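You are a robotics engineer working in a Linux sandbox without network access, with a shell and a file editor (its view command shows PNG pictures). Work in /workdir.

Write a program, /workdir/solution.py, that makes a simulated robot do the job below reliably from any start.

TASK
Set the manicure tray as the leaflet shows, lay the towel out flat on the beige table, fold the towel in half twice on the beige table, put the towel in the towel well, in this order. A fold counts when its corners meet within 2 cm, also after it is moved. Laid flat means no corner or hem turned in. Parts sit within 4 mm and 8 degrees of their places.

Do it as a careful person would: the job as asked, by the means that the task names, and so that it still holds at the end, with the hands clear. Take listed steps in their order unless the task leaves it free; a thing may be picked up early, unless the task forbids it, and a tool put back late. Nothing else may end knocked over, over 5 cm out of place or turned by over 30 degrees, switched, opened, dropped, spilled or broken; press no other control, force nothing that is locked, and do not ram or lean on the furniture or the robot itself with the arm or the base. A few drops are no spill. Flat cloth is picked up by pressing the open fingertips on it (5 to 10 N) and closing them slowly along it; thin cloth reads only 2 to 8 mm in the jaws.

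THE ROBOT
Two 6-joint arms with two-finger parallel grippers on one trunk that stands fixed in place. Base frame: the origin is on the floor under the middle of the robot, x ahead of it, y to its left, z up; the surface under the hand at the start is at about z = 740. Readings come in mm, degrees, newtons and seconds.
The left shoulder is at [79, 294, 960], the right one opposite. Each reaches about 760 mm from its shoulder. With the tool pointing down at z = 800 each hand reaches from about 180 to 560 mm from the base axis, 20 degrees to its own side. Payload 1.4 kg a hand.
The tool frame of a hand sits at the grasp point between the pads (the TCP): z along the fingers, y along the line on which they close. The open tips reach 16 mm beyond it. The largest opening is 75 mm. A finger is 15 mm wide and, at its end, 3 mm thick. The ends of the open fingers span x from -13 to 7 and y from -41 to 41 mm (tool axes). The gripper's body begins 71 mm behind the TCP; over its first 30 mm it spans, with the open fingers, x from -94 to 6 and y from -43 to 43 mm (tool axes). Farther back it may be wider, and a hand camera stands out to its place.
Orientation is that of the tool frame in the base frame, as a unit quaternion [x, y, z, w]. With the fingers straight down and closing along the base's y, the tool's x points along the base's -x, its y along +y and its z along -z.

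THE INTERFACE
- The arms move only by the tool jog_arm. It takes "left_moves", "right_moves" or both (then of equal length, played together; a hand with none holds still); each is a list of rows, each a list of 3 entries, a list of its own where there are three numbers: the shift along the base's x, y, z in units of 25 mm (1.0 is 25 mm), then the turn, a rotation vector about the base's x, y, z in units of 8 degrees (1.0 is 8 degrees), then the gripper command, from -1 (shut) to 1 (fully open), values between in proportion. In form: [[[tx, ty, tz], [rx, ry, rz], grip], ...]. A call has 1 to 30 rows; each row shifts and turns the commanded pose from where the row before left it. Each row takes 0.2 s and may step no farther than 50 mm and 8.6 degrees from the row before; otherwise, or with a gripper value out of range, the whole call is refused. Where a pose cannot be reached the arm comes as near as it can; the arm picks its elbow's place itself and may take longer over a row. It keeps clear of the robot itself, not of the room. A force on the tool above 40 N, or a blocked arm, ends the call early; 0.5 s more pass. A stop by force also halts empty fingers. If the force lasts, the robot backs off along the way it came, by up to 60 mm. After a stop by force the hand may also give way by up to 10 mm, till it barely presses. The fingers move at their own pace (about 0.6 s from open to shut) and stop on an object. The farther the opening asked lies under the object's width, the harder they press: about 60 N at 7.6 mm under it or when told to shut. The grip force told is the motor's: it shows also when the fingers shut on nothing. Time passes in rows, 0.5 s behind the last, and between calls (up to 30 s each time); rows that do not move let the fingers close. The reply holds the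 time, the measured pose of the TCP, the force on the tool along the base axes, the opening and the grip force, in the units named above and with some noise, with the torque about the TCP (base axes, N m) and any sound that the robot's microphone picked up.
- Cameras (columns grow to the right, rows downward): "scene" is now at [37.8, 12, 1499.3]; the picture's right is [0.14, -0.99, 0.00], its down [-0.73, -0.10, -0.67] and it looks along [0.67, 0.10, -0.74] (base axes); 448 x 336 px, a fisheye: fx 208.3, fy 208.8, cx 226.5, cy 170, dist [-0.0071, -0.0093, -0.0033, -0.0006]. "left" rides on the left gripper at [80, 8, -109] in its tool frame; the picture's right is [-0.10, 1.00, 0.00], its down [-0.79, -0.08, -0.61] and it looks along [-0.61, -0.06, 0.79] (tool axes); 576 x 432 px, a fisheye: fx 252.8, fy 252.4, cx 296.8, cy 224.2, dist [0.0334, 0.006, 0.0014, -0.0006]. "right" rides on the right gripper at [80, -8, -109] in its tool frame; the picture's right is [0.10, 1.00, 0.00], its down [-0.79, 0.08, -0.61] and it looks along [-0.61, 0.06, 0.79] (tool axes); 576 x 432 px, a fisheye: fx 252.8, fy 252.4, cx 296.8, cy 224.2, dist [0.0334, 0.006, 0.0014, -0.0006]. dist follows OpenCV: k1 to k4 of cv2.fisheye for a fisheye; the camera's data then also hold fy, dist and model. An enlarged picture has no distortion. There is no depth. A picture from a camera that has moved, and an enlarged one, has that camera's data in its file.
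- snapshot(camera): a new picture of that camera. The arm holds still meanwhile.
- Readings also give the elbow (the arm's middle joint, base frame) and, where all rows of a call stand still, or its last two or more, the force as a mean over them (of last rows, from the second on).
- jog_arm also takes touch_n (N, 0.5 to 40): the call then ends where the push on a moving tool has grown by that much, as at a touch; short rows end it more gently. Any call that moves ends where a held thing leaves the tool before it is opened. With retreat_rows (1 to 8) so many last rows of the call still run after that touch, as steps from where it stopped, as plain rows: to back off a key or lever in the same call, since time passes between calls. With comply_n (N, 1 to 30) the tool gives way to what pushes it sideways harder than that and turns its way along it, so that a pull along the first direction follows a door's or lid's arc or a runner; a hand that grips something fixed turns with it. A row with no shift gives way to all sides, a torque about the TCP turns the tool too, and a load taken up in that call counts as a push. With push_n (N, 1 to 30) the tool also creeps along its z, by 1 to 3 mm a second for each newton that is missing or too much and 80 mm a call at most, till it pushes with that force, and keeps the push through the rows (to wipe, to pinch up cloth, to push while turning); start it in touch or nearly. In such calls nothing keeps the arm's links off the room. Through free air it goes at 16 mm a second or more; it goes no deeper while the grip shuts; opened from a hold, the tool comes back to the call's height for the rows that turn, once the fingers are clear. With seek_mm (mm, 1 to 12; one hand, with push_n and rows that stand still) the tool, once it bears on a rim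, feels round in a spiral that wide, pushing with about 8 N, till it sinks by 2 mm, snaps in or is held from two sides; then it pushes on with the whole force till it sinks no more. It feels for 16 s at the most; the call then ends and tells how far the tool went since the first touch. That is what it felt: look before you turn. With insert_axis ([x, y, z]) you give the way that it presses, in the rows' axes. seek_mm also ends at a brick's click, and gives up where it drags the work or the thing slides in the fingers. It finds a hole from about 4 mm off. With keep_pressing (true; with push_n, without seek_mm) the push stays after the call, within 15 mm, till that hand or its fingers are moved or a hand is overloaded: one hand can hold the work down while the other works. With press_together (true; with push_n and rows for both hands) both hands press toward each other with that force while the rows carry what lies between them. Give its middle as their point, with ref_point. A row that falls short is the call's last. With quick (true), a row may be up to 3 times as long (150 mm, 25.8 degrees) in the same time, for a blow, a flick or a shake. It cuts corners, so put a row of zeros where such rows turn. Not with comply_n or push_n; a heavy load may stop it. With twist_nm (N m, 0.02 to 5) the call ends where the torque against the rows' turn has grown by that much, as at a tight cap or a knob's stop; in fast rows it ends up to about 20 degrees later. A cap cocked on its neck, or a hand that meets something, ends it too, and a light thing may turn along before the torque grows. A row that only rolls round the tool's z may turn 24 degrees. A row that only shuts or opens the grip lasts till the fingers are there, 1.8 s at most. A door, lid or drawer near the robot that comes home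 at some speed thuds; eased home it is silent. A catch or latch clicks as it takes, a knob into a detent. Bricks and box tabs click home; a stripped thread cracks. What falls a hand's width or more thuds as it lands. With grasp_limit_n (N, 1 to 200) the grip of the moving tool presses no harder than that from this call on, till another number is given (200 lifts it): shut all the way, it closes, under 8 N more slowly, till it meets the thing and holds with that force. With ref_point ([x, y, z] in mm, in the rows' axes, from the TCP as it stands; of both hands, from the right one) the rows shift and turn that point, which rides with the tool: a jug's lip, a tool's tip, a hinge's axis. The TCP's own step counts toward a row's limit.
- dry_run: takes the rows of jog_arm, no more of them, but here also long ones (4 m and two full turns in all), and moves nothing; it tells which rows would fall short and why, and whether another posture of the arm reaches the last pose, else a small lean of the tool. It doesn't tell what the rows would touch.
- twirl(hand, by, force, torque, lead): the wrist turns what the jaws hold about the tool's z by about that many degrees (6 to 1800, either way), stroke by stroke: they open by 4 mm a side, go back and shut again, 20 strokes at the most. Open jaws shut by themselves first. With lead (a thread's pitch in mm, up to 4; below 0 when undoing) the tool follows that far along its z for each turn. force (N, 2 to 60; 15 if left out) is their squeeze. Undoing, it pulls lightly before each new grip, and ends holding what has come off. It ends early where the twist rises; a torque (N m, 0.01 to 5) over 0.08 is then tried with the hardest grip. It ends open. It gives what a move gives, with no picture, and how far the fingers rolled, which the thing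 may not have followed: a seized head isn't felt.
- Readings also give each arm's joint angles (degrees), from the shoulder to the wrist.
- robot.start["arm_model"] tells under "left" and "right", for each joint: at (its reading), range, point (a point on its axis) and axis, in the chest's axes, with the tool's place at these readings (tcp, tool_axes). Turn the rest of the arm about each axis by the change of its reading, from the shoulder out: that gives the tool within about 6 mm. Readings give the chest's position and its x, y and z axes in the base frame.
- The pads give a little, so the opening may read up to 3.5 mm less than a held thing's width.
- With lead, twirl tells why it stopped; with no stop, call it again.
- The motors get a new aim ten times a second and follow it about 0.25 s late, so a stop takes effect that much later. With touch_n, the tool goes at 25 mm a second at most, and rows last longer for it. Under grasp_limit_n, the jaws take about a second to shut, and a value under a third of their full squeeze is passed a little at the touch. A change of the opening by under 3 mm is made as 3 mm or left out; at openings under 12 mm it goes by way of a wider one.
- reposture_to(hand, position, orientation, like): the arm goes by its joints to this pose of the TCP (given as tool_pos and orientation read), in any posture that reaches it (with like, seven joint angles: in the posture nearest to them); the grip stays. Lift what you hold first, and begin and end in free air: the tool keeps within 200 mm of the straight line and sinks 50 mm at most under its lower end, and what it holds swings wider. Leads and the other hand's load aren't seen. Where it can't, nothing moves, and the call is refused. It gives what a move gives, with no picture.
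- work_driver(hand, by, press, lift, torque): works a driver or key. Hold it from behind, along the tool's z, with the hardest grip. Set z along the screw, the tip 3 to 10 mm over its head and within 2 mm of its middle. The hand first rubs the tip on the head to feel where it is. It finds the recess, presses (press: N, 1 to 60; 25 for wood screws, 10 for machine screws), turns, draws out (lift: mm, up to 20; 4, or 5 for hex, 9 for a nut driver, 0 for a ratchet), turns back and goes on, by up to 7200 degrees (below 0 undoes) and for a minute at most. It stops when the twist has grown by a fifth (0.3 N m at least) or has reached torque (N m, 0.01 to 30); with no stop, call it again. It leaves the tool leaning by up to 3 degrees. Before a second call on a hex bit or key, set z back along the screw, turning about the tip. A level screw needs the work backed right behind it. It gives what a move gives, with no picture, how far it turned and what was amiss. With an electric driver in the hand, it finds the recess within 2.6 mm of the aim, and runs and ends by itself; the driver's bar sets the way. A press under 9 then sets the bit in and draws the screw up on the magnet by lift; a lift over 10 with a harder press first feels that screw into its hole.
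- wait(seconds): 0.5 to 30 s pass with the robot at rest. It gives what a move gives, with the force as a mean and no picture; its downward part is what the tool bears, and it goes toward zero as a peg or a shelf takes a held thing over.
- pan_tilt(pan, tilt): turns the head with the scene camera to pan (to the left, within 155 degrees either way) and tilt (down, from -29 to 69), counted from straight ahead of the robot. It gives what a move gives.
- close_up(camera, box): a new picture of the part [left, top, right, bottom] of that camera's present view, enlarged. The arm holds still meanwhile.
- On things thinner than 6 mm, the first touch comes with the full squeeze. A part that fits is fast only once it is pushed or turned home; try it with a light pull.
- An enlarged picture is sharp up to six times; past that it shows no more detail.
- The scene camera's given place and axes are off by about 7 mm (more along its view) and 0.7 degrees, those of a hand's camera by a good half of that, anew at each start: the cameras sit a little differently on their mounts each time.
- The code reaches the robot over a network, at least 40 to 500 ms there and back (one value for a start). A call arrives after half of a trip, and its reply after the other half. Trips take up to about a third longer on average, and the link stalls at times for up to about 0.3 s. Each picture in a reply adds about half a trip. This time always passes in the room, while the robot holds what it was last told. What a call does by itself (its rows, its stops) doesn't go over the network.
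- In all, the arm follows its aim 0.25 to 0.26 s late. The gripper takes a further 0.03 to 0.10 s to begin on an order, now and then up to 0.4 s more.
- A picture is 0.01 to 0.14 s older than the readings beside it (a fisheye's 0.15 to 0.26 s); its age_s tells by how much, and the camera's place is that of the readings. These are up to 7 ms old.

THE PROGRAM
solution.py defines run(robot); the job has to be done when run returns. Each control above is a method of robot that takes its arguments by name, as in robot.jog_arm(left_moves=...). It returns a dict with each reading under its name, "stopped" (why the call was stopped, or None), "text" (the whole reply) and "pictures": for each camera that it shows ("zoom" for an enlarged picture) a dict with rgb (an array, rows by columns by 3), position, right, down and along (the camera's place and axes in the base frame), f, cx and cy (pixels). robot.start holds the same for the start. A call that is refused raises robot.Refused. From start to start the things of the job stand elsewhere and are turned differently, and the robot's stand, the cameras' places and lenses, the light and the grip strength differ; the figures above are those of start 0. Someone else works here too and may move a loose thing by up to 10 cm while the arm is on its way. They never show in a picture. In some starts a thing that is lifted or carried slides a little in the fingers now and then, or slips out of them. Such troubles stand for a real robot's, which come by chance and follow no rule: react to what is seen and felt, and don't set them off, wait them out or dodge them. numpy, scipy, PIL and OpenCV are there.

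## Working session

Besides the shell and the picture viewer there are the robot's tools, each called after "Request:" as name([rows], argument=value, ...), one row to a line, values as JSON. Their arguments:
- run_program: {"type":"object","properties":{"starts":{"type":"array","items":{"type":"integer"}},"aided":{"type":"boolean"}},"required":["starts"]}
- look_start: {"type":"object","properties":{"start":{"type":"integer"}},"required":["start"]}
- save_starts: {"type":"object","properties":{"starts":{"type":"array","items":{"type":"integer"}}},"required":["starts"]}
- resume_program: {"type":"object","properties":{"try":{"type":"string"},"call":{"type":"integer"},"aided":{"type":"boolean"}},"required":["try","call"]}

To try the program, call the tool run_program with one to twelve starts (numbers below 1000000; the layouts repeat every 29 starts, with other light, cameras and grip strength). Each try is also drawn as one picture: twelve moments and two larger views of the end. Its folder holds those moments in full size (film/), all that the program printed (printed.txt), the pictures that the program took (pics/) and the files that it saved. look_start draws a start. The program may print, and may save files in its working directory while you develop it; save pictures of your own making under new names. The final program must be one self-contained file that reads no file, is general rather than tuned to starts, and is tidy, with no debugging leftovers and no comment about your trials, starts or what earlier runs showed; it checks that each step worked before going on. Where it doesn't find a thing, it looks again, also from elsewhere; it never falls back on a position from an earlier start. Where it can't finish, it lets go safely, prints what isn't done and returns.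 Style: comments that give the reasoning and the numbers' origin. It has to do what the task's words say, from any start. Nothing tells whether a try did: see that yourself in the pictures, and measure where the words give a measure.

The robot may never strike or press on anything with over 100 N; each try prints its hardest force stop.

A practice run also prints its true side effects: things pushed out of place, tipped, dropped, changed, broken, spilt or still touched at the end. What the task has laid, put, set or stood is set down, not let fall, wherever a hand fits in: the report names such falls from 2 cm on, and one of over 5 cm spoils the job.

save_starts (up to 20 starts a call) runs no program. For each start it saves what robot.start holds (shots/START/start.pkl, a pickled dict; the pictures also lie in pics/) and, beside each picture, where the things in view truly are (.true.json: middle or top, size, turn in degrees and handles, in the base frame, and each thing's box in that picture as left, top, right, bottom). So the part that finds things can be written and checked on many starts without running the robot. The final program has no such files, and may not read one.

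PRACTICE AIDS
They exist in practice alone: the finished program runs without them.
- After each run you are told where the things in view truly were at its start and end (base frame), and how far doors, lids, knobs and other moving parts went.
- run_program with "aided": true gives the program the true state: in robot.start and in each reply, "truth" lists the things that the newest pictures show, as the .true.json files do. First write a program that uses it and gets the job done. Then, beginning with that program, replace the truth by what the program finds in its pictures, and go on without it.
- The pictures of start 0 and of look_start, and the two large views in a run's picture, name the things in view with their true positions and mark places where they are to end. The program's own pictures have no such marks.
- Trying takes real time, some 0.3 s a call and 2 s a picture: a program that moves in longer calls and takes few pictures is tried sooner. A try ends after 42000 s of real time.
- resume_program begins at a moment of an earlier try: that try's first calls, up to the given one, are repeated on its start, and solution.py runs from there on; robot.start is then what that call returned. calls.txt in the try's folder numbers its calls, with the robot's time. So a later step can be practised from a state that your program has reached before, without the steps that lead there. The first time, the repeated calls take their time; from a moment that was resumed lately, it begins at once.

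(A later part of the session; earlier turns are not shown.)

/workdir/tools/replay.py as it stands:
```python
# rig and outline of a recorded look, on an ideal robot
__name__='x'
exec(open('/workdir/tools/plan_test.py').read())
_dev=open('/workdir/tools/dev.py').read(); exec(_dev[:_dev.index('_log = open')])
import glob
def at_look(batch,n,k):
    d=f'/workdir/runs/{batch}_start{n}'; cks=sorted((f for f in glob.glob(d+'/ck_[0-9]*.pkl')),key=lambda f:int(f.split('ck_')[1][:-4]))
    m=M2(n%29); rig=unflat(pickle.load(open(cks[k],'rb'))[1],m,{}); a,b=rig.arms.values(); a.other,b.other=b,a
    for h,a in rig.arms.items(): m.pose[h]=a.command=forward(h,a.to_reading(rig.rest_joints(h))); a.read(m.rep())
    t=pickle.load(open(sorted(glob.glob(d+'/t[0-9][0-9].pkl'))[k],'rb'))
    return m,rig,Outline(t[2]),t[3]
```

```bash
cd /workdir && cat src/n_towel.py
```

```text
TOWEL_LONG, TOWEL_SHORT = 332.0, 260.0
DEPTH, INSET = 40.0, 15.0                       # a corner is pinned this far behind its hem and from its side
HANG = TOWEL_LONG - DEPTH
LEFT_SHOULDER, RIGHT_SHOULDER = np.array([60.0, 300.0]), np.array([60.0, -300.0])


class Outline:
    """The towel's outline on the table, in mm, with its pointed places."""

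    def __init__(self, points):
        self.points = points                    # 1 mm apart, anticlockwise
        self.area = abs(cv2.contourArea(points.astype(np.float32)))
        self.middle = points.mean(0)

    def angles(self, span):
        """The inner angle at each point between the points span mm before and after it."""
        back, on = np.roll(self.points, span, 0) - self.points, np.roll(self.points, -span, 0) - self.points
        return np.degrees(np.arctan2(on[:, 0] * back[:, 1] - on[:, 1] * back[:, 0], (on * back).sum(1))) % 360

    def tips(self):
        sharp = self.angles(6) + self.angles(10) + self.angles(18)
        least = sharp == ndimage.minimum_filter1d(sharp, 41, mode="wrap")
        return [Tip(self, k) for k in np.nonzero(least & (self.angles(10) < 140))[0]]

    def end(self, way):
        """The tip that lies farthest that way; a sharp one may lie 30 mm short of a blunt one."""
        return max(self.tips() + [Tip(self, (self.points @ way).argmax())], key=lambda tip: tip.xy @ way + 30 * (tip.angle < 110))

    def nearest(self, xy):
        return np.linalg.norm(self.points - xy, axis=1).argmin()

    def edge_hold(self, k):
        """A hold on a straight side, where one layer lies or two."""
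        inward = left_of(unit(self.points[(k + 25) % len(self.points)] - self.points[k - 25]))
        return self.points[k] + DEPTH * inward, inward, DEPTH + 14, 1.5, 20

    def stretch(self, first, last):
        """The points from one index on to another."""
        return self.points[np.arange(first, first + (last - first) % len(self.points) + 1) % len(self.points)]

    def bow(self, first, last):
        """How far the outline from one tip on to another strays from the straight line."""
        return np.abs((self.stretch(first.index, last.index) - first.xy) @ left_of(unit(last.xy - first.xy))).max()

    def rectangle(self):
        """Middle, the axis nearest to the base's x, and the sizes along and across it."""
        middle, sizes, turn = cv2.minAreaRect(self.points.astype(np.float32))
        swap = abs(wrap(turn, 180)) > 45
        return np.array(middle), rz(wrap(turn, 90))[:2, 0], np.array(sizes[::-1] if swap else sizes)

    def sides(self):
        """Like rectangle, but with the left and right sides as they run in the near half: the tube at a crease stands
        15 mm high, and so seems to jut out."""
        middle, ahead, (length, _) = self.rectangle()
        u, v = ((self.points - middle) @ np.c_[ahead, left_of(ahead)]).T
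        left, right = (np.median(v[(np.abs(u + length / 4 - 8) < length / 4 - 8) & (v * side > 40)]) for side in (1, -1))
        return middle + (left + right) / 2 * left_of(ahead), ahead, np.array([length, left - right])


class Tip:
    """A pointed place on an outline. It is crisp if two straight hems meet there squarely."""

    def __init__(self, outline, index):
        self.index, self.xy = index, outline.points[index]
        before, after = outline.stretch(index - 45, index - 8), outline.stretch(index + 8, index + 45)
        self.inward = unit(unit(before[20] - self.xy) + unit(after[-21] - self.xy))
        if self.inward @ left_of(after[0] - before[-1]) < 0:
            self.inward = -self.inward
        self.hems = ways = unit(before[:10].mean(0) - before[-10:].mean(0)), unit(after[-10:].mean(0) - after[:10].mean(0))
        self.angle = math.degrees(math.acos(np.clip(ways[0] @ ways[1], -1, 1)))
        blunt = max(abs((self.xy - side.mean(0)) @ left_of(way)) for side, way in zip((before, after), ways))
        self.crisp = bool(abs(self.angle - 90) < 17 and blunt < 5)

    def holds(self):
        """Holds that close across the tip, where it is wider than the open jaws."""
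        return [(mm, self.xy + mm * self.inward, left_of(self.inward), 46.0, 0, 90) for mm in (32, 50)]


class Hem:
    """Two corners, in the outline's order, by which the hands can hang the towel up, and the ways to hold each.

    A hold is (inset from the end, place, inward, opening, layers, give). The best ones sweep one layer up from
    the hem of a corner that lies square; the others close on a point near the tip, from any side."""

    def __init__(self, first, last):
        self.length = np.linalg.norm(last.xy - first.xy)
        along = (last.xy - first.xy) / self.length
        self.inward, self.ends = left_of(along), []
        for tip, way, (own_way, own_inward) in ((first, along, first.hems[::-1]), (last, -along, last.hems)):
            square = [(mm, tip.xy + DEPTH * own_inward + mm * own_way, own_inward, DEPTH + 14, 1, 30) for mm in (INSET, 30, 48)]
            self.ends.append(square * int(tip.crisp and own_way @ way > 0.7)
                             + [(0.7 * hold[0], hold[1], self.inward, *hold[3:]) for hold in tip.holds()])
        # The right hand takes the end that is nearer to it.
        self.sense = 1 if np.linalg.norm(first.xy - RIGHT_SHOULDER) > np.linalg.norm(last.xy - RIGHT_SHOULDER) else -1
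        self.ends = self.ends[::-self.sense]
        self.holds = self.across = self.beside = None


def begun_hem(outline):
    """The hem that runs to the left from a heap's nearest corner.

    It is followed for 195 mm, well short of its other corner, where the next hem lies
    beneath. As it may be turned under there, two layers are taken."""
    corner = outline.end(np.array([-1.0, 0.0]))
    before = np.linalg.norm(outline.stretch(corner.index + 1, corner.index)[::-1] - corner.xy, axis=1)
    end = Tip(outline, (corner.index - (before > min(195, before.max() - 5)).argmax()) % len(before))
    hem = Hem(end, corner)
    hem.ends[int(hem.sense > 0)] = [(TOWEL_SHORT - 1.06 * hem.length, end.xy + 27 * hem.inward, hem.inward, 56.0, 2, 30)]
    return hem


def hems_from(outline, corner):
    """The hems from a known corner to the crisp tips that point at it, the shortest first."""
    tips = [tip for tip in outline.tips() if tip.crisp and 190 < np.linalg.norm(tip.xy - corner.xy) < TOWEL_LONG + 20
            and max(way @ unit(corner.xy - tip.xy) for way in tip.hems) > 0.8]
    hems = [Hem(tip, corner) if tip.inward @ left_of(corner.xy - tip.xy) > 0 else Hem(corner, tip) for tip in tips]
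    return sorted(hems, key=lambda hem: hem.length)


def whole_hems(outline):
    """The short hems that show from corner to corner, the nearest first. A wavy one is up to 28 mm shorter."""
    tips = [tip for tip in outline.tips() if tip.crisp]
    hems = [Hem(a, b) for a in tips for b in tips if -28 < np.linalg.norm(a.xy - b.xy) - TOWEL_SHORT < 22
            and outline.bow(a, b) < 22 and a.hems[1] @ unit(b.xy - a.xy) > 0.85 and b.hems[0] @ unit(a.xy - b.xy) > 0.85]
    return sorted(hems, key=lambda hem: -hem.inward[0])


class Site:
    """A place for the flat towel: its near right corner, and the ways along and across it."""

    def __init__(self, origin, ahead):
        self.origin, self.ahead, self.left = np.array(origin), np.array(ahead), left_of(ahead)

    def at(self, along, across):
        return self.origin + along * self.ahead + across * self.left

    def reach(self, radius):
        """How far along the right hem the right hand gets, within this radius of its shoulder."""
        d = self.at(0, INSET) - RIGHT_SHOULDER
        return math.sqrt(max(radius ** 2 - (d @ self.left) ** 2, 0.0)) - d @ self.ahead


def sites(rig, length):
    """Sites between the tray and the wall with their costs, the best first.

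    They are turned so that the right hand reaches along all of one: it gets 740 mm from its
    shoulder in the air, and 650 mm on the table."""
    x, y, turn = combinations(np.arange(230, 365, 10.0), np.arange(0, 340, 8.0), np.arange(-20, 11, 5.0))
    axes, origin = rz(turn), np.c_[x, y, np.full(len(x), CLOTH_Z)]

    def place(along, across):
        return origin + along * axes[..., 0] + across * axes[..., 1]

    border = np.array([place(u, 0) for u in range(0, length + 1, 30)] + [place(u, v) for u in (0, length) for v in range(0, 261, 52)])
    things = np.min([solid.distance(border) for name, solid in rig.room.solids.items() if name != "wall"], (0, 1))
    front, wall = border[..., 0].min(0) - rig.front, rig.side - border[..., 1].max(0)
    short = [(740 - np.linalg.norm(place(length, INSET)[:, :2] - RIGHT_SHOULDER, axis=1), 1.0), (things - 30, 0.4), (front - 28, 0.5),
             (630 - np.linalg.norm(place(DEPTH, INSET)[:, :2] - RIGHT_SHOULDER, axis=1), 2.0), (wall - 50, np.where(x < rig.front + 215, 1.0, 0.3)),
             (things - 10, 20.0), (front - 12, 5.0), (wall - 10, 5.0), (x - 245, 0.3), (-turn, 0.5 * (length > TOWEL_LONG))]
    cost = 0.3 * np.abs(turn) + 0.05 * x + 0.01 * y - sum(weight * np.minimum(room, 0) for room, weight in short)
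    return [(cost[k], Site(origin[k, :2], axes[k, :2, 0])) for k in np.argsort(cost)[:200]]


class Towel:
    def __init__(self, rig):
        self.rig, self.hands = rig, ClothHands(rig)
        self.left, self.right = rig.arms["left"], rig.arms["right"]
        self.site = self.patch = self.plan = None

    def choose_site(self):
        """A site at which both hands can take the near corners, even if these land 15 mm off."""
        best = np.inf, None
        for cost, site in sites(self.rig, 360):
            for arm, across in ((self.right, INSET), (self.left, TOWEL_SHORT - INSET)):
                for along, off in ((DEPTH - 15, -8), (DEPTH + 15, 15)):
                    ways = cost < best[0] and self.hands.pinches(arm, site.at(along, across + off), site.ahead, DEPTH + 14, 1, 30)
                    cost += 0.1 * ways[0].cost if ways else 40
            best = min(best, (cost, site), key=lambda choice: choice[0])
        return best[1]

    @staticmethod
    def purple(rgb, table):
        c = log_colour(rgb) - table
        return np.minimum(c[..., 2] - c[..., 1], 3 * (c[..., 0] - c[..., 1]) + 0.3)

    def look(self, z=CLOTH_Z - 1):
        self.rig.rest_both()
        return self.rig.look_round(lambda: self.see(z))

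    def rough_plan(self):
        return Plan(self.rig.overview(), (100, -700), (950, 640), CLOTH_Z, 4.0)

    def see(self, z=CLOTH_Z - 1):
        rig, plan = self.rig, self.rough_plan()
        self.patch = self.purple(plan.rgb, rig.table_colour()) > 0.25
        rough = self.outline(plan, rig.table_colour()).points
        low, high = rough.min(0) - 25, rough.max(0) + 25
        view = rig.close_view(np.array([[x, y, CLOTH_Z] for x in (low[0], high[0]) for y in (low[1], high[1])]), 0)
        self.plan = Plan(view, low, high, z, 0.7)
        return self.outline(self.plan, rig.table_colour())

    def still_there(self):
        """Raises if over 15 square cm of purple now show more than 16 mm from where it was seen."""
        now = self.purple(self.rough_plan().rgb, self.rig.table_colour()) > 0.4
        if (ndimage.binary_opening(now, iterations=2) & ~ndimage.binary_dilation(self.patch, iterations=4)).sum() > 95:
            raise Trouble("the towel has been moved")

    def outline(self, plan, table):
        """The outline of the largest purple patch, drawn half way between its colour and the table's."""
        score = cv2.GaussianBlur(self.purple(plan.rgb, table) * plan.seen, (0, 0), 0.8)
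        level = 0.5 * np.median(score[score > 0.3]) if (score > 0.3).any() else 1.0
        rings = cv2.findContours((score > level).astype(np.uint8), cv2.RETR_EXTERNAL, cv2.CHAIN_APPROX_NONE)[0]
        ring = max(rings, key=cv2.contourArea, default=None)
        if ring is None or cv2.contourArea(ring) * plan.mm ** 2 < 2000:
            raise Trouble("the towel is not in view")
        ring = ring[:, 0] if cv2.contourArea(ring, oriented=True) > 0 else ring[::-1, 0]
        ring = ndimage.gaussian_filter1d(plan.to_mm(ring), 1.2, axis=0, mode="wrap")
        along = np.r_[0, np.cumsum(np.linalg.norm(np.diff(np.vstack([ring, ring[:1]]), axis=0), axis=1))]
        return Outline(np.array([np.interp(np.arange(0, along[-1]), along[:-1], c, period=along[-1]) for c in ring.T]).T)

    def is_flat(self, outline):
        sizes = np.sort(outline.rectangle()[2])
        return (sum(tip.crisp for tip in outline.tips()) == 4 and outline.area > 0.92 * sizes.prod()
                and outline.area > 0.955 * TOWEL_LONG * TOWEL_SHORT)

    def plan_hem(self, hem, site=None):
        """Picks a hold for each hand such that both fit at once; tells whether there is such a pair."""
        site, hands = site or self.site, self.hands
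        goals = [(site.at(DEPTH + 15, across), hem.sense * site.ahead) for across in (INSET, TOWEL_SHORT - INSET)]
        best = np.inf
        for right_inset, *right in hem.ends[0]:
            # The best pinch at each pitch: the steeper ones leave the left hand more room.
            for pinch in list({way.pitch: way for way in hands.pinches(self.right, *right, goals[0])[::-1]}.values())[::-1]:
                joints = [self.right.inverse(*pose) for pose in (pinch.hover(), pinch.pose(10.0))]
                centres, radii = arm_shapes(self.right, joints, pinch.opening)
                shapes = [(centres[:, k], radii + 3) for k in (0, 1)]
                for left_inset, *left in hem.ends[1]:
                    # Each mm of cloth that hangs beyond a hand counts like one of crowding.
                    cost = pinch.cost + 2 * (right_inset + left_inset) + 60 * ((not right[3]) + (not left[3]))
                    ways = hands.pinches(self.left, *left, goals[1], shapes) if cost + 8 < best else []
                    if ways and cost + ways[0].cost < best:
                        best, hem.beside = cost + ways[0].cost, shapes
                        hem.holds = {self.right: (*right, goals[0]), self.left: (*left, goals[1])}
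                        hem.across = {self.right: right_inset, self.left: TOWEL_SHORT + 4 - left_inset}
        return best < np.inf

    def take_hem(self, hem):
        self.hands.take(self.left, *hem.holds[self.left], hem.beside, self.still_there)
        self.hands.take(self.right, *hem.holds[self.right], check=self.still_there)
        self.hands.carry({arm: [self.hands.holding(arm) + 60 * UP] for arm in hem.holds}, 22)

    def carry_hem(self, hem, way, step, level=0, still=2, site=None):
        """Both hands take the held hem through points given as (along the site, height)."""
        site = site or self.site
        ways = {arm: np.array([at(site.at(along, hem.across[arm]), TABLE_Z + height)
                               for along, height in way]) for arm in (self.right, self.left)}
        # High up, the left hand has to pass the window sill.
        high = (ways[self.left][:, 2] > 900) & (ways[self.left][:, 0] < self.rig.front + 290)
        ways[self.left][high, 1] = np.minimum(ways[self.left][high, 1], self.rig.side - 66)
        self.hands.carry(ways, step, {arm: hem.sense * site.ahead for arm in ways}, level, still)

    def lay_down(self, hem, hang):
        """Lays what hangs from both hands toward the robot, dragging it a little to smooth it."""
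        far = min(hang + 95, self.site.reach(738))
        self.carry_hem(hem, [(far / 2, HANG + 55), (far, hang + 40)], 24, still=4)
        self.carry_hem(hem, [(far - 5, hang + 10), (far - 150, hang - 55), (DEPTH + 60, 70), (DEPTH + 2, DROP)], 16, 1)
        self.hands.settle()
        self.hands.let_go({self.right: -self.site.ahead, self.left: -self.site.ahead})

    def lay_flat(self, hem):
        self.take_hem(hem)
        self.lay_down(hem, HANG)

    def lay_across(self, hem):
        """Hangs the towel from any two corners and lays it down: then a hem runs ahead from the right one."""
        self.take_hem(hem)
        span = np.linalg.norm(self.hands.holding(self.left) - self.hands.holding(self.right))
        hem.across = {self.right: 25.0, self.left: min(35 + span, max(self.rig.side - 60 - self.site.origin[1], 245))}
        self.lay_down(hem, 265.0)

    def turn_over(self, hem):
        """Hangs the towel from a short hem and lays it away from the robot: the free hem comes to lie near.

        The way falls slowly at first, so that the free hem trails and is not overrun."""
        self.take_hem(hem)
        self.carry_hem(hem, [(40, HANG + 60), (-20, HANG + 60)], 24, still=4)
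        far, end = min(HANG + 20, self.site.reach(730)), min(HANG + 20, self.site.reach(675))
        self.carry_hem(hem, [(-10, HANG + 25), (180, HANG - 50), (far, max(60, HANG + 60 - far)), (end, 16)], 16, 1)
        self.hands.let_go({self.right: self.site.ahead, self.left: self.site.ahead}, 40.0)

    def pull(self, hold, way, turn):
        """The left hand drags the towel along the table by one hold, and turns with it."""
        arm, inward = self.left, rz(turn)[:2, :2] @ hold[1]
        self.hands.take(arm, *hold, check=self.still_there)
        start = self.hands.holding(arm)[:2]
        self.hands.carry({arm: [at(start + 15 * unit(way), TABLE_Z + 22), at(start + way, TABLE_Z + DROP)]}, 14, {arm: inward}, 1)
        self.hands.let_go({arm: -inward * (hold[3] > 0)})

    def crowding(self, points, room, front):
        """By how many mm these points (any number of sets) lack so much room to things, and to the table's front."""
        rig, raised = self.rig, np.concatenate([points, np.full_like(points[..., :1], CLOTH_Z)], -1)
        things = np.min([solid.distance(raised) for solid in rig.room.solids.values()], 0)
        return np.maximum(np.maximum(room - things, rig.front + front - points[..., 0]), 0).max(-1)

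    def out_of_reach(self, ends):
        """Roughly by how many mm two hands fail to get at these pairs of points."""
        ends = np.stack([ends, ends[..., ::-1, :]])
        right, left = ends[..., 0, :], ends[..., 1, :]
        lacks = [np.linalg.norm(right - RIGHT_SHOULDER, axis=-1) - 590, np.linalg.norm(left - LEFT_SHOULDER, axis=-1) - 560,
                 255 - np.linalg.norm(left - LEFT_SHOULDER, axis=-1), 285 - ends[..., 0].min(-1),
                 2 * (np.abs(wrap(direction(left - right) - 65)) - 45)]
        return (np.maximum(lacks, 0).sum(0) + 2.5 * self.crowding(ends, 60, 55)).min(0)

    def plan_shift(self, outline, hem):
        """The pull that brings the hem best within reach of both hands, or None.

        The towel slides as one sheet, and the point that trails is its centre of percussion."""
        ends = np.array([end[0][1] for end in hem.ends])
        gyration = np.mean(np.sum((outline.points - outline.middle) ** 2, 1)) / 2
        holds = [hold[1:] for end in hem.ends for hold in end[:2]]
        holds += [outline.edge_hold(k) for k in np.nonzero(outline.angles(45) > 160)[0][::35]]
        holds = [(hold, outline.middle - r * gyration / (r @ r)) for hold in holds for r in [hold[0] - outline.middle]]
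        askew, length = combinations(np.arange(-60, 61, 10.0), np.arange(30, 201, 15.0))
        best = self.out_of_reach(ends) + 2 * self.crowding(outline.points[::20], 15, 15) - 5, None
        for hold, trailing in holds:
            lever = hold[0] - trailing
            ways = length[:, None] * (rz(askew)[:, :2, :2] @ unit(lever))
            turns = askew - 2 * np.degrees(np.arctan(np.tan(np.radians(askew / 2)) * np.exp(-length / np.linalg.norm(lever))))
            moved = (hold[0] + ways)[:, None] + (np.vstack([ends, hold[0], outline.points[::20]]) - hold[0]) @ rz(-turns)[:, :2, :2]
            cost = (self.out_of_reach(moved[:, :2]) + self.crowding(moved[:, 2:3], 60, 45) + 2 * self.crowding(moved[:, 3:], 15, 15)
                    + np.maximum(np.linalg.norm(moved[:, 2] - LEFT_SHOULDER, axis=1) - 600, 0) + 0.06 * length + 0.1 * np.abs(askew))
            k = cost.argmin()
            ways_in = cost[k] < best[0] and self.hands.pinches(self.left, *hold)
            if ways_in and cost[k] + 0.1 * ways_in[0].cost < best[0]:
                best = cost[k] + 0.1 * ways_in[0].cost, (hold, ways[k], turns[k])
        return best[1]

    def shift(self, *pull):
        self.pull(*pull)

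    def smooth(self, outline):
        """Drags a towel that is nearly flat by one short hem: waves and rolled hems behind it run out.

        It goes away from the robot if it lies near, else back to the site."""
        middle, ahead, (length, _) = outline.rectangle()
        short = self.site.at(length / 2 + 20, TOWEL_SHORT / 2) - middle
        way = short if short @ ahead < -45 else ahead * np.clip(2 * (TOWEL_LONG - length) + 60, 70, 130)
        self.pull(outline.edge_hold(outline.nearest(middle + ahead * np.sign(way @ ahead) * length / 2)), way, 0.0)

    def draw_out(self, hold):
        """Hangs the towel from one point and lays it toward the robot. What hung lowest, and now trails, is a corner.

        The hanging cone is stiff and slants by up to 170 mm the way it lay, so the hand turns it to point ahead."""
        arm, site = self.left, self.site
        far, turned = site.at(min(400, 690 - site.origin[0]), 150), {arm: site.left}
        self.hands.take(arm, *hold, (site.at(200, 100), site.left), check=self.still_there)
        start = self.hands.holding(arm)
        self.hands.carry({arm: [start + 60 * UP, at(0.7 * start[:2] + 0.3 * far, TABLE_Z + 340), at(far, TABLE_Z + 420)]}, 26, turned, still=4)
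        way = [at(far - 90 * site.ahead, TABLE_Z + 290), at(site.at(105, 65), TABLE_Z + 80), at(site.at(55, 50), TABLE_Z + 22)]
        self.hands.carry({arm: way}, 20, turned)
        self.hands.let_go({arm: -site.ahead}, 40.0, 12.0)

    def draw_corner(self, hold):
        """The same by a corner, so that the opposite corner trails."""
        self.draw_out(hold)

    def next_step(self, outline, done, folded):
        """What the towel's outline allows next, and with what; done are the steps so far, None for a failed one.

        A pinch takes all the layers under it, so only tips are pinched, and each step bares those for the next:
        any tip, a corner, two opposite corners, the corners of a long hem, of a short one, and of the other short one."""
        last, ahead = done[-1] if done else None, self.site.ahead
        length, width = outline.rectangle()[2]
        if (outline.area > 0.8 * TOWEL_LONG * TOWEL_SHORT and length > width and not self.is_flat(outline)
                and (last == self.lay_flat or done[-2:] == [self.lay_flat, self.smooth])):
            return self.smooth, (outline,)
        hems = whole_hems(outline) * (done[-2:] != [None] * 2 and not folded)
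        for hem in hems:
            if self.plan_hem(hem):
                if hem.sense > 0 and all(hold[3] for hold in hem.holds.values()) and done[-2:] != [self.lay_flat] * 2:
                    return self.lay_flat, (hem,)
                if done[-3:] != [self.turn_over] * 3:
                    return self.turn_over, (hem,)
        pull = hems and outline.area > 0.5 * TOWEL_LONG * TOWEL_SHORT and done[-3:] != [self.shift] * 3 and self.plan_shift(outline, hems[0])
        if pull:
            return self.shift, pull
        if not folded and len(done) < 3 and set(done) <= {None, self.shift}:
            hem = begun_hem(outline)
            if self.plan_hem(hem):
                return self.turn_over, (hem,)
            # The corner is out of the right hand's reach, or lies on the tray: it trails when the hem is drawn away.
            corner, hold, goal = hem.ends[0][-1][1], hem.ends[1][0][1:], self.site.at(130, 225)
            if self.hands.pinches(self.left, *hold):
                return self.shift, (hold, goal - hold[0], wrap(direction(goal - corner) - direction(hold[0] - corner)))
        if last in (self.draw_corner, self.lay_across) and done[-3:] != [self.lay_across] * 3:
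            corner = outline.end(-ahead - 0.7 * self.site.left)
            hems = hems_from(outline, corner)
            for hem in hems + [Hem(corner, outline.end(ahead))]:
                if hem.length > 190 and self.plan_hem(hem):
                    # Bowed, a long hem still spans 285 mm.
                    return self.turn_over if hem in hems and hem.length < 274 else self.lay_across, (hem,)
        tips = sorted(outline.tips(), key=lambda tip: -np.linalg.norm(tip.xy - outline.middle))
        corners = [outline.end(ahead)] * (last in (self.draw_out, self.draw_corner)) + [tip for tip in tips if tip.crisp] * (not folded)
        choices = [(step, hold) for step, some in ((self.draw_corner, corners), (self.draw_out, tips)) for tip in some
                   for hold in [hold[1:] for hold in tip.holds() if self.hands.pinches(self.left, *hold[1:])][:1]]
        choices.append((self.draw_out, (outline.middle, self.site.left, 60.0, 0, 90)))
        # After each failed step the next hold is tried.
        failed = len(done) - max((k + 1 for k, step in enumerate(done) if step), default=0)
        step, hold = choices[failed % len(choices)]
        return step, (hold,)

    def put_down(self):
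        """After a mishap: lowers what is still held on to the table, and lets go."""
        for arm in list(self.hands.held):
            if arm.opening < EMPTY:
                self.hands.let_go({arm: np.zeros(2)}, 40.0)
        held = list(self.hands.held)
        if held and max(self.hands.holding(arm)[2] for arm in held) > TABLE_Z + 40:
            if len(held) == 2:
                self.hands.let_go({held.pop(held.index(self.right)): np.zeros(2)}, 40.0)
            arm, end = held[0], self.site.at(60, 90 if held[0] is self.left else 30)
            self.rig.go_rest("right" if arm is self.left else "left")
            height = self.hands.holding(arm)[2] - TABLE_Z
            far = end + self.site.ahead * min(height, 200)
            self.hands.carry({arm: [at(far, TABLE_Z + max(height, 60)), at(end, TABLE_Z + 20)]}, 20)
        if held:
            self.hands.let_go({arm: np.zeros(2) for arm in held}, 40.0)
```

```bash
cd /workdir && cat src/m_cloth.py src/z_main.py; cat bf.sh b.sh sm.sh exp30.py exp26.py
```

```text
CLOTH_Z = TABLE_Z + 4.0                         # the top of one layer
LAYER = 3.0                                     # one layer's thickness under a finger
# Let go from this height, a pinched loop springs open; on the table it would stay as a wave or roll under.
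DROP = 34.0


class Pinch:
    """Where the hand stands as it closes on cloth.

    On a heap (no layers given) both fingers close on xy. At a hem the inner finger
    pins the layers at xy while the outer one sweeps along the table and pushes them up."""

    def __init__(self, xy, inward, yaw, pitch, opening, layers):
        self.xy, self.inward, self.opening, self.layers = np.array(xy[:2]), inward, opening, layers
        self.yaw, self.pitch, self.R, self.edge = yaw, pitch, tool_R(yaw, pitch), np.clip(0.6 * pitch - 3, -9, 6)
        self.hold = np.array([self.edge, 0.0, 13.0])        # where the cloth leaves the fingers (tool axes)
        self.cost = self.askew = 0.0

    def pose(self, width):
        # The hand leans so that both fingers bear, till the cloth has buckled up between them.
        width = max(width, 5.0 + 2 * LAYER * self.layers)
        turn = rot(np.cross(self.inward, UP) * math.asin(LAYER * self.layers / max(width, 0.6 * self.opening)))
        middle = at(self.xy, TABLE_Z + LAYER * max(self.layers, 1)) - turn @ self.inward * width / 2 * (self.layers > 0)
        return middle - turn @ self.R @ [self.edge, 0, TIP], turn @ self.R

    def hover(self):
        p, R = self.pose(self.opening)
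        return p + 45 * UP, R

    def turned(self, inward):
        """The tool's axes once the cloth is turned, lying level, to run along inward."""
        return rz(direction(inward) - direction(self.inward) + self.askew) @ self.R

    def closing(self, inward):
        return direction(self.turned(inward)[:, 1])


class Postures:
    """Ways for an arm to hold cloth at about one point, with their costs."""

    def __init__(self, points, axes, joints, gaps, cost=None, shapes=None):
        self.points, self.axes, self.joints, self.gaps, self.cost, self.shapes = points, axes, joints, gaps, cost, shapes


class Carriage:
    """The postures in which an arm can hold cloth along a way, and the best run through them."""

    PITCH, ROLL, SPIN = combinations([-20, -10, 0, 12, 25, 38, 50, 62, 75, 90], [-40, -25, -12, 0, 12, 25, 40], range(-108, 109, 18))
    # Where the hand has no room, the cloth may be held this far off the way.
    DODGES = np.array([[0, 0, 0], [0, 15, 8], [0, -15, 0], [0, 0, 25], [-30, 10, 0], [0, 15, 45], [-60, 15, 10], [0, 0, 75]], float)

    LEANS = np.array([ry(a) @ rx(b) for a in (-30, -20, -10, 0, 10, 20, 30) for b in (-12, 0, 12)])

    def __init__(self, room, arm, pinch, points, inward, level):
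        self.layers = [Postures(points[:1], arm.pose()[1][None], arm.joints()[None], room.gaps_to_things(arm, [arm.joints()], 10.0)[0])]
        hold, wanted = pinch.hold, pinch.R if inward is None else pinch.turned(inward)
        for k, point in enumerate(points[1:], 1):
            R = np.vstack([tool_R(arm.heading(point), self.PITCH, self.ROLL) @ rz(self.SPIN), wanted @ self.LEANS])
            # Jaws that end turned against the cloth, or that slant it, leave it twisted.
            late = (k / (len(points) - 1)) ** 4
            slant, turn = np.degrees(np.arccos(np.clip(R[:, 2] @ wanted[2], -1, 1))), wrap(direction(R[..., 1]) - direction(wanted[:, 1]))
            awkward = (0, late, 1)[level] * 0.025 * slant ** 2 + (inward is not None) * late * (0.02 * turn ** 2 + 0.5 * (level > 0) * np.abs(turn))
            found = []
            for dodge in self.DODGES:
                joints = arm.inverse(point + dodge - R @ hold, R)
                # Only postures that the arm can get to from the last point are worth testing.
                some = (arm.margin(joints) > 3) & (spatial.distance.cdist(joints, self.layers[-1].joints, "chebyshev").min(1) < 45)
                if some.any():
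                    gaps, (centres, radii) = room.gaps_to_things(arm, joints[some], 10.0)
                    cost = awkward[some] + strain(arm, joints[some]) + nearness(gaps) + (0.4 + 0.6 * late) * np.linalg.norm(dodge)
                    best = np.argsort(cost)[:400]
                    found.append((np.tile(point + dodge, (len(best), 1)), R[some][best], joints[some][best], gaps[best],
                                  cost[best], centres[:, best].swapaxes(0, 1)))
                    if cost.min() < 25 + 0.7 * np.linalg.norm(dodge):
                        break
            if not found:
                raise NoWay("the cloth cannot be carried so far")
            *columns, centres = map(np.concatenate, zip(*found))
            self.layers.append(Postures(*columns, (centres.swapaxes(0, 1), radii)))
        self.keys = self.shapes = None

    def choose(self, others=None, caution=0.0):
        """Picks tool axes that change little and keep clear of the other arm's shapes."""
        best, backs = np.zeros(1), []
        for k, (last, layer) in enumerate(zip(self.layers, self.layers[1:])):
            turn = np.arccos(np.clip((layer.axes.reshape(-1, 9) @ last.axes.reshape(-1, 9).T - 1) / 2, -1, 1))
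            # The camera, 150 mm from the cloth, must not swing farther than there is room at both ends.
            swing = np.clip(150 * turn - np.clip(layer.gaps[:, None], 8, None) - np.clip(last.gaps, 8, None), 0, None)
            total = (best + 0.008 * np.degrees(turn) ** 2 + 0.05 * swing ** 2
                     + 0.002 * spatial.distance.cdist(layer.joints, last.joints, "sqeuclidean"))
            best = total.min(1) + layer.cost + (nearness(gaps_between(layer.shapes, others[k]) - caution) if others else 0)
            backs.append(total.argmin(1))
        k, self.keys, self.shapes = best.argmin(), [], []
        for layer, back in zip(self.layers[:0:-1], backs[::-1]):
            self.keys.insert(0, (layer.points[k], layer.axes[k]))
            self.shapes.insert(0, (layer.shapes[0][:, k], layer.shapes[1]))
            k = back[k]
        self.keys.insert(0, (self.layers[0].points[0], self.layers[0].axes[0]))


class ClothHands:
    """Pinching, carrying and letting go of cloth with one hand or both."""

    def __init__(self, rig):
        self.rig, self.room = rig, rig.room
        self.held = {}                          # the pinch of each arm that holds cloth
        self.ends = {}

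    def pinches(self, arm, xy, inward, opening, layers=0, give=40, end=None, beside=()):
        """The ways to pinch at xy, closing within give degrees of inward, the best first.

        With end, (place, inward), the wrist must also have room to turn the cloth that way;
        beside are the shapes of the other arm where that is to come."""
        found = []
        for off, sense, pitch in zip(*combinations(range(-give, give + 1, 10), (-90, 90), (-30, -20, -10, 0, 10, 20, 30, 38, 44, 49))):
            way = rz(off) @ at(inward, 0)
            pinch = Pinch(xy, way, direction(way) + sense, pitch, opening, layers)
            pinch.askew, pinch.cost = off, 16 * (off / max(give, 1)) ** 2 + 0.012 * pitch ** 2 * (1.5 if pitch < 0 else 1)
            if end:
                pinch.cost += min(0.1 * max(abs(wrap(pinch.closing(end[1]) - 90 - arm.heading(end[0]))) - 95, 0) ** 2, 120)
            found.append(pinch)
        costs = np.array([pinch.cost for pinch in found])
        for width, poses in ((opening, [p.hover() for p in found]), (opening, [p.pose(opening) for p in found]),
                             (10.0, [p.pose(10.0) for p in found])):
            joints = arm.inverse(*map(np.array, zip(*poses)))
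            costs[arm.margin(joints) < 2] = np.inf
            some = costs < 300
            if some.any():
                gaps, shapes = self.room.gaps_to_things(arm, joints[some], width)
                for other in [self.room.other_arm(arm), *beside]:
                    gaps = np.minimum(gaps, gaps_between(shapes, other))
                costs[some] += (nearness(gaps) + strain(arm, joints[some])) / 3
        if end and layers and some.any():
            # A hand that has to slant at the end lets its corner fall some mm off.
            R, holds = (np.array(column)[some] for column in zip(*[(pinch.turned(end[1]), pinch.hold) for pinch in found]))
            joints = arm.inverse(at(end[0], TABLE_Z + DROP) - np.einsum("kij,kj->ki", R, holds), R)
            costs[some] += np.minimum(nearness(self.room.gaps_to_things(arm, joints, 10.0)[0]) + strain(arm, joints), 20)
        for pinch, cost in zip(found, costs):
            pinch.cost = cost
        return [found[k] for k in np.argsort(costs) if costs[k] < 300]

    def take(self, arm, xy, inward, opening, layers=0, give=40, end=None, beside=(), check=None):
        """Pinches the cloth; jaws that stay empty try again, wider and deeper.

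        A heap looks longer than it is by its height's shadow, so there they try nearer to the head."""
        for more in (0.0, 7.0, 14.0):
            ways = self.pinches(arm, xy + more * (inward if layers else -3 * unit(xy)), inward, min(opening + more, 75.0), layers, give, end, beside)
            for pinch in ways[:2] + ways[3::4][:4]:
                try:
                    down = [arm.inverse(*pinch.pose(mm)) for mm in (pinch.opening, 10.0)]
                    self.room.travel(arm, arm.inverse(*pinch.hover()), pinch.opening, then=down)
                    break
                except NoWay:
                    continue
            else:
                raise Trouble("the %s hand cannot get at the cloth" % arm.hand)
            if check and not more:
                check()
            self.held[arm] = pinch
            width = self.pinch(arm, pinch)
            if EMPTY + 0.5 < width < 12 + 2 * layers:
                return pinch
            self.let_go({arm: np.zeros(2)}, width + 30)
            if width > 12:
                # From a thick bunch the towel would stand out sideways and sweep over the tray.
                raise Trouble("the %s hand took a whole bunch" % arm.hand)
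        raise Trouble("the %s hand got no cloth" % arm.hand)

    def pinch(self, arm, pinch):
        """Presses the open tips on the cloth and closes them slowly; returns what the jaws read."""
        p, R = pinch.pose(pinch.opening)
        arm.through([(p + 12 * UP, R)], step=12.0)
        arm.settle(p + 12 * UP, R, mm=1.5, tries=2)
        way = arm.commands(arm.solve(line([arm.pose(), (p, R)], 4.0)))
        push = arm.pressing([0, 0, -max(6.0, 3.5 + pinch.layers)])
        widths = list(np.arange(pinch.opening - 4, 4, -4.0)) + [0.0] * 3
        closing = arm.commands(arm.solve([pinch.pose(mm) for mm in widths]), arm.inverse(p, R))
        try:
            drive({arm: (way + [way[-1] + push * k for k in (0.5, 1, 1)] + [q + push for q in closing],
                         [grip_for(mm) for mm in [pinch.opening] * (3 + len(way)) + widths])}, grasp_limit_n=200)
        except Trouble:
            if arm.opening >= EMPTY:
                raise
        return arm.opening

    def holding(self, arm):
        p, R = arm.pose()
        return p + R @ self.held[arm].hold

    def plan_carry(self, ways, spacing, step, inward, level):
        """True joint angles for each row, {arm: joints}, that take the cloth along its ways."""
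        points = {arm: np.vstack([self.holding(arm), way]) for arm, way in ways.items()}
        length = np.max([np.linalg.norm(np.diff(p, axis=0), axis=1) for p in points.values()], 0)
        marks = np.concatenate([[0.0]] + [k + np.linspace(0, 1, int(mm / spacing) + 2)[1:] for k, mm in enumerate(length)])
        runs = {arm: Carriage(self.room, arm, self.held[arm], np.array([np.interp(marks, np.arange(len(p)), c) for c in p.T]).T,
                              inward and inward[arm], level) for arm, p in points.items()}
        first, second = list(runs.values())[0], list(runs.values())[-1]
        if first is second:
            first.choose([self.room.other_arm(*ways)] * len(marks), self.room.caution)
        else:
            # Each arm in turn makes the best of where the other has chosen to be.
            second.choose()
            for one, other in ((first, second), (second, first)) * 2:
                one.choose(other.shapes, self.room.caution)
        keys = {arm: run.keys for arm, run in runs.items()}
        rows = np.max([[max(mm / step, deg / 6.0, 0.5) for mm, deg in map(pose_gap, way[:-1], way[1:])] for way in keys.values()], 0)
        ends = np.r_[0, np.cumsum(rows)]
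        # Speed rises over the first three rows and falls over the last three, so that the cloth swings little.
        count = int(ends[-1]) + 4
        speed = np.minimum(1, np.minimum(np.arange(count) + 1, count - np.arange(count)) / 4)
        times = np.interp(np.cumsum(speed) / speed.sum() * ends[-1], ends, np.arange(len(ends)))
        poses = {arm: [between(way[k], way[k + 1], t - k) for t in times for k in [min(int(t), len(way) - 2)]] for arm, way in keys.items()}
        return {arm: arm.solve([(p - R @ self.held[arm].hold, R) for p, R in way]) for arm, way in poses.items()}

    def carry(self, ways, step=20.0, inward=None, level=0, still=2, exact=False):
        """Takes the held cloth through points, {arm: points}, the hands in step with each other.

        With inward, {arm: direction}, the hands turn the cloth so; with level 1 it ends level, with 2 it stays so.
        With exact, nothing moves unless they can end within 18 mm and 15 degrees of what is asked."""
        for caution, spacing in ((0.0, 65.0), (10.0, 40.0), (24.0, 28.0)):
            with self.room.careful(caution):
                joints = self.plan_carry(ways, spacing, step, inward, level)
            gaps = [self.room.gaps_to_things(arm, [arm.joints()] + way, 10.0)[0] for arm, way in joints.items()]
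            if all(g.min() > min(g[0], 6.0) - 5 for g in gaps) and allowed(joints):
                break
        else:
            raise NoWay("no clear way to carry the cloth")
        for arm, way in joints.items() if exact else ():
            (p, R), pinch = arm.forward(way[-1]), self.held[arm]
            if np.linalg.norm(p + R @ pinch.hold - ways[arm][-1]) > 18 or abs(wrap(direction(R[:, 1]) - pinch.closing(inward[arm]))) > 15:
                raise NoWay("the hand cannot bring the cloth there")
        commands = {arm: arm.commands(way) for arm, way in joints.items()}
        self.ends = {arm: arm.forward(way[-1]) for arm, way in joints.items()}
        drive({arm: (way + way[-1:] * still, [arm.grip] * (len(way) + still)) for arm, way in commands.items()})
        if min(arm.opening for arm in ways) < EMPTY:
            raise Trouble("the cloth slipped out")

    def settle(self):
        """Makes up for what the hands have fallen short of the end of their last way."""
        for arm, pose in self.ends.items():
            arm.settle(*pose, mm=1.5, tries=2)

    def let_go(self, ways, opening=50.0, wipe=0.0):
        """Opens with the inner finger at rest, then wipes the hem outward and rises; {arm: outward}."""
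        plans = {}
        for arm, outward in ways.items():
            p, R = arm.pose()
            out = at(outward, 0)
            spread = (opening - arm.opening) / 2 * abs(R[:, 1] @ out)
            offsets = [out * spread * t for t in (0.2, 0.5, 0.8, 1, 1)] + [out * (spread + wipe * t) + 8 * UP for t in (0, 0.33, 0.66, 1)]
            offsets += [offsets[-1] + mm * UP for mm in (10, 25, 45)]
            joints = [arm.joints()]
            least = min(self.room.gaps(arm, joints, opening)[0] - 1, 12.0)
            for d in offsets:
                # Where a thing or a joint's limit is in the way, the hand only rises.
                here = arm.forward(joints[-1])[0]
                for q in (arm.inverse(p + d, R), arm.inverse(at(here, p[2] + d[2]), R), joints[-1]):
                    if arm.margin(q) > 0 and self.room.gaps(arm, [q], opening)[0] > least:
                        break
                joints.append(q)
            widths = arm.opening + (opening - arm.opening) * np.minimum(1, np.arange(1, len(joints)) / 3.5)
            plans[arm] = arm.commands(joints[1:]), [grip_for(mm) for mm in widths]
            self.held.pop(arm, None)
        drive(plans)


def run(robot):
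    rig, undone = Rig(robot), ["setting the tray", "laying the towel flat, folding it and putting it in the well"]
    try:
        rig.calibrate()
        setting = Setting(rig)
        setting.set_all()
        if setting.held:
            raise Trouble("a part cannot be set down anywhere")
        setting.make_room()
        setting.stand_file_up()
        try:
            Folding(setting).finish()
            undone.pop()
        except Trouble as trouble:
            print("Stopped:", trouble)
        # The work beside the tray may have shaken it, so the parts are looked at once more.
        upright = setting.stand_file_up()
        rig.rest_both()
        setting.check_set()
        undone[:1] = ["standing the %s in its hole" % name for name in ORDER if not setting.is_set(name) or (name == "file" and not upright)]
    except (Trouble, robot.Refused) as trouble:
        print("Stopped:", trouble)
    with contextlib.suppress(Trouble, robot.Refused):
        rig.rest_both()
    print("Not done: %s." % "; ".join(undone) if undone else "Done.")
#!/bin/bash
# full job with logging
cd /workdir; (sed 's/^def run(/def main(/' src/z_main.py; cat ${1:-exp30.py}) > /tmp/full.py; ./b.sh /tmp/full.py $2
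#!/bin/bash
cd /workdir; python - > /tmp/cals.py <<'E'
import glob,pickle,numpy as np
L=lambda x: x.tolist() if isinstance(x,np.ndarray) else [L(y) for y in x] if isinstance(x,(list,tuple)) else x
d={f.split('start')[1].split('/')[0]:L(pickle.load(open(f,'rb'))) for f in sorted(glob.glob('runs/*/cal.pkl'))}
print('CALS=%r'%list(d.values()))
E
cat /tmp/cals.py tools/devcloth.py $1 > /tmp/e.py; python tools/build.py /tmp/e.py $2
#!/bin/bash
# one-line summaries of a batch
cd /workdir; b=${1:-$(ls runs | tail -1 | cut -c1-3)}; date
for d in $(ls -d runs/${b}_* | sort -t t -k3 -n); do s=${d#*start}; echo "== $s (L$((s%29))): $(grep -E ' call [0-9]+ t [0-9]+ \[\[' $d/log.txt | awk '{printf "%s ", $1}')"
grep -E 'PARTS|^Tray|STOP |EXC|CAP|^Towel|^Stopped|^Done|^Not done|DONE|TROUBLE' $d/log.txt | cut -c1-110 | tr '\n' '|'; echo
python3 - $d <<'P'
import sys,re
L=open(sys.argv[1]+'/log.txt').read().split('\n'); o=[]
for a,b in zip(L,L[1:]):
    if b.startswith('   GAPS'):
        g=sorted(map(float,re.search(r'\[(.*?)\]',b).group(1).split())); o.append('%s %d'%(a.split()[0][:6],g[1] if a.startswith('first') else g[-1]))
print('   gaps',*o)
P
done
def run(robot):
    # the real run(), with logging
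    robot=Counted(robot); G=globals(); box={}
    cal=Rig.calibrate; si=Setting.__init__; fi=Folding.__init__; ft=Folding.choose_site
    def calibrate(rig): cal(rig); tell_stops(rig); print('calibrated t %d'%robot.t)
    def s_init(S,rig): si(S,rig); record(robot,S,False); box['S']=S
    def f_init(F,S):
        report(robot,S); fi(F,S); T=F.towel; spy(robot,T,False); watch(robot,T); capped(T,CAP); box['T']=T
    def site(F):
        r=ft(F); T=F.towel; print('site',T.site.origin,'%.0f'%direction(T.site.ahead),'fold',r[0],r[1].origin,'%.0f'%direction(r[1].ahead),F.rig.front,F.rig.side); return r
    Rig.calibrate=calibrate; Setting.__init__=s_init; Folding.__init__=f_init; Folding.choose_site=site
    try: main(robot)
    except SystemError: print('CAP')
    except Exception:
        import traceback; print('EXC',traceback.format_exc()[-900:])
    if 'S' in box: report(robot,box['S'])
CAP=14
def run(robot):
    robot=Counted(robot); rig=load_cal(robot); tell_stops(rig); S=fake_set(rig,robot)
    try:
        S.make_room(); F=Folding(S); T=F.towel; F.follow_tray(); spy(robot,T,False); watch(robot,T)
        print('site',T.site.origin,'%.0f'%direction(T.site.ahead),'fold',F.side,F.site.origin,'%.0f'%direction(F.site.ahead),rig.front,rig.side); capped(T,10)
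        F.finish(); print('DONE')
    except (Trouble,SystemError) as e: print('TROUBLE',e)
    except Exception:
        import traceback; print('EXC',traceback.format_exc()[-700:])
```

```bash
cd /workdir && cat tools/gaps.py; cat /tmp/t33.py; cat tools/f1.py; cat /tmp/ed.py
```

```text
# layer offsets: fold 1 (along, outward=toward stay side) of the stay and moved top corners; fold 2 and well relative to the bottom stay corner
import sys,re,glob,numpy as np
np.set_printoptions(precision=0,suppress=True)
for d in sorted(sum((glob.glob('/workdir/runs/%s_*'%b) for b in sys.argv[1:]),[]),key=lambda d:(d.split('/')[-1][:3],int(d.split('start')[1].split('_')[0]))):
    L=open(d+'/log.txt').read().split('\n'); side=None; out=[]; roles=None
    for l in L:
        if l.startswith('site'): side=int(re.search(r'fold (-?1)',l).group(1))
        m=re.match(r'(first_fold|second_fold|put_in_well) call \d+ t \d+ (\[\[.*?\]\]).*rect \[ *(\d+)\. +(\d+)\.\]',l)
        if not m or side is None: continue
        c=np.array(eval(m.group(2)),float); rect=m.group(3)+'x'+m.group(4)
        if m.group(1)=='first_fold':
            o=np.argsort(c[:,1]); R,Lf=o[:2],o[2:]
            pair=lambda k: (k[0],k[1]) if c[k[0],2]<c[k[1],2] or (c[k[0],2]==c[k[1],2] and None) else (k[1],k[0])
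            bl,tl=pair(Lf); br=[k for k in R if (k-bl)%2][0]; tr=[k for k in R if k!=br][0]
            left=c[bl,:2]-c[br,:2]; left/=np.linalg.norm(left); ah=np.array([left[1],-left[0]]); A=np.c_[ah,-side*left]
            roles=(br,tr,tl,bl) if side>0 else (bl,tl,tr,br)
            bs,ts,tm,bm=roles; out.append('F1 %s Ts%s Tm%s'%(rect,((c[ts]-c[bs])[:2]@A).round().astype(int).tolist(),((c[tm]-c[bm])[:2]@A).round().astype(int).tolist())); last=c
        elif roles:
            bs,ts,tm,bm=roles
            if m.group(1)=='put_in_well':
                # turn with the packet: from the corners to the middle
                mid=None
                for l2 in L:
                    pass
                import pickle
                t=pickle.load(open(sorted(glob.glob(d+'/t[0-9][0-9].pkl'))[-1],'rb')); import cv2
                mid,sz,turn=cv2.minAreaRect(t[2].astype(np.float32)); u=np.array([np.cos(np.radians(turn)),np.sin(np.radians(turn))]); v=np.array([-u[1],u[0]])
                if sz[0]<sz[1]: u,v=v,u
                r=np.array(mid)-c[:,:2].mean(0); A=np.c_[u*np.sign(r@u),-v*np.sign(r@v)]
            rel=((c-c[bs])[:,:2]@A).round().astype(int); g=max(np.linalg.norm(a[:2]-b[:2]) for a in c for b in c)
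            out.append('%s %s Ts%s Tm%s Bm%s z%d =%d'%('F2' if m.group(1)[0]=='s' else 'W',rect,rel[ts].tolist(),rel[tm].tolist(),rel[bm].tolist(),c[bm,2]-c[bs,2],g))
    print(d.split('start')[1],'%+d'%(side or 0),' | '.join(out).replace(', ',','))
exec(open('/workdir/tools/f1.py').read())
F1={n:(o,c) for n,s,r,l,o,c in folds(['059','060','061'])}
rows=[]
for name,side,rgb,low,o,c in folds(['059','060','061'],'second_fold'):
    o1,c1=F1[name]; (bs,ts,tm,bm),A=roles(c1,side); m1,ah1,(L1,W1)=o1.sides(); out=-side*left_of(ah1); S0=m1@out+W1/2
    m,ah,(L,W)=o.rectangle(); out2=-side*left_of(ah); u,v=((o.points-m)@np.c_[ah,out2]).T; u=u+L/2
    us=np.arange(16,50,1.0); edge=np.array([v[(np.abs(u-x)<1.5)].max() for x in us]); ds=np.arange(-3,40,0.5)
    P=m+(us-L/2)[:,None,None]*ah+(edge[:,None]-ds)[...,None]*out2
    light=cv2.remap(log_colour(rgb).mean(-1).astype(np.float32),((P-low)/.7).astype(np.float32),None,cv2.INTER_LINEAR).mean(0)
    g=ndimage.gaussian_filter1d(light,2,order=1)*2; ok=ds>3.5; k=np.argmax(np.where(ok,g,-9))
    E=(m+(25-L/2)*ah+edge[:15].mean()*out2)@out-S0
    rel=(c-c[bs])[:,:2]@A; hi=max(rel[ts,1],rel[tm,1],rel[bm,1])
    print(name[1:3],name[9:].ljust(3),'%+d'%side,'W1 %.0f'%W1,'strip %.1f g %.3f'%(ds[k],g[k]),'true %.0f'%(hi-rel[bm,1]),'| E %.1f'%E,'true hi-Ts %.0f'%(hi-rel[ts,1]),'hi %.0f'%hi,'| L %.0f along Bm %.0f'%(L,rel[bm,0]),'gap %.0f'%spatial.distance.pdist(c[:,:2]).max())
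exec(open('/workdir/tools/replay.py').read())
import re,sys
def folds(batches,step='first_fold'):
    for d in sorted(sum((glob.glob('/workdir/runs/%s_*'%b) for b in batches),[])):
        L=open(d+'/log.txt').read().split('\n'); steps=[l.split()[0] for l in L if re.match(r'\S+ call \d+ t \d+ \[\[',l)]
        side=[int(re.search(r'fold (-?1)',l).group(1)) for l in L if l.startswith('site')]
        for f,s in zip(sorted(glob.glob(d+'/t[0-9][0-9].pkl')),steps):
            if s==step and side:
                rgb,low,pts,c=pickle.load(open(f,'rb')); yield d[-12:].split('/')[-1],side[0],rgb,low,Outline(pts),c
def roles(c,side):
    o=np.argsort(c[:,1]); R,Lf=o[:2],o[2:]
    bl,tl=(Lf[0],Lf[1]) if c[Lf[0],2]<c[Lf[1],2] else (Lf[1],Lf[0]); br=[k for k in R if (k-bl)%2][0]; tr=[k for k in R if k!=br][0]
    left=unit(c[bl,:2]-c[br,:2]); ah=np.array([left[1],-left[0]]); A=np.c_[ah,-side*left]
    return ((br,tr,tl,bl) if side>0 else (bl,tl,tr,br)),A
def sub(f,a,b,n=1):
    s=open(f).read(); assert a in s,(f,a[:60]); open(f,'w').write(s.replace(a,b) if n==0 else s.replace(a,b,n))
def cut(f,a,b,new):
    s=open(f).read(); i=s.index(a); j=s.index(b,i) if b else len(s); open(f,'w').write(s[:i]+new+s[j:])
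```

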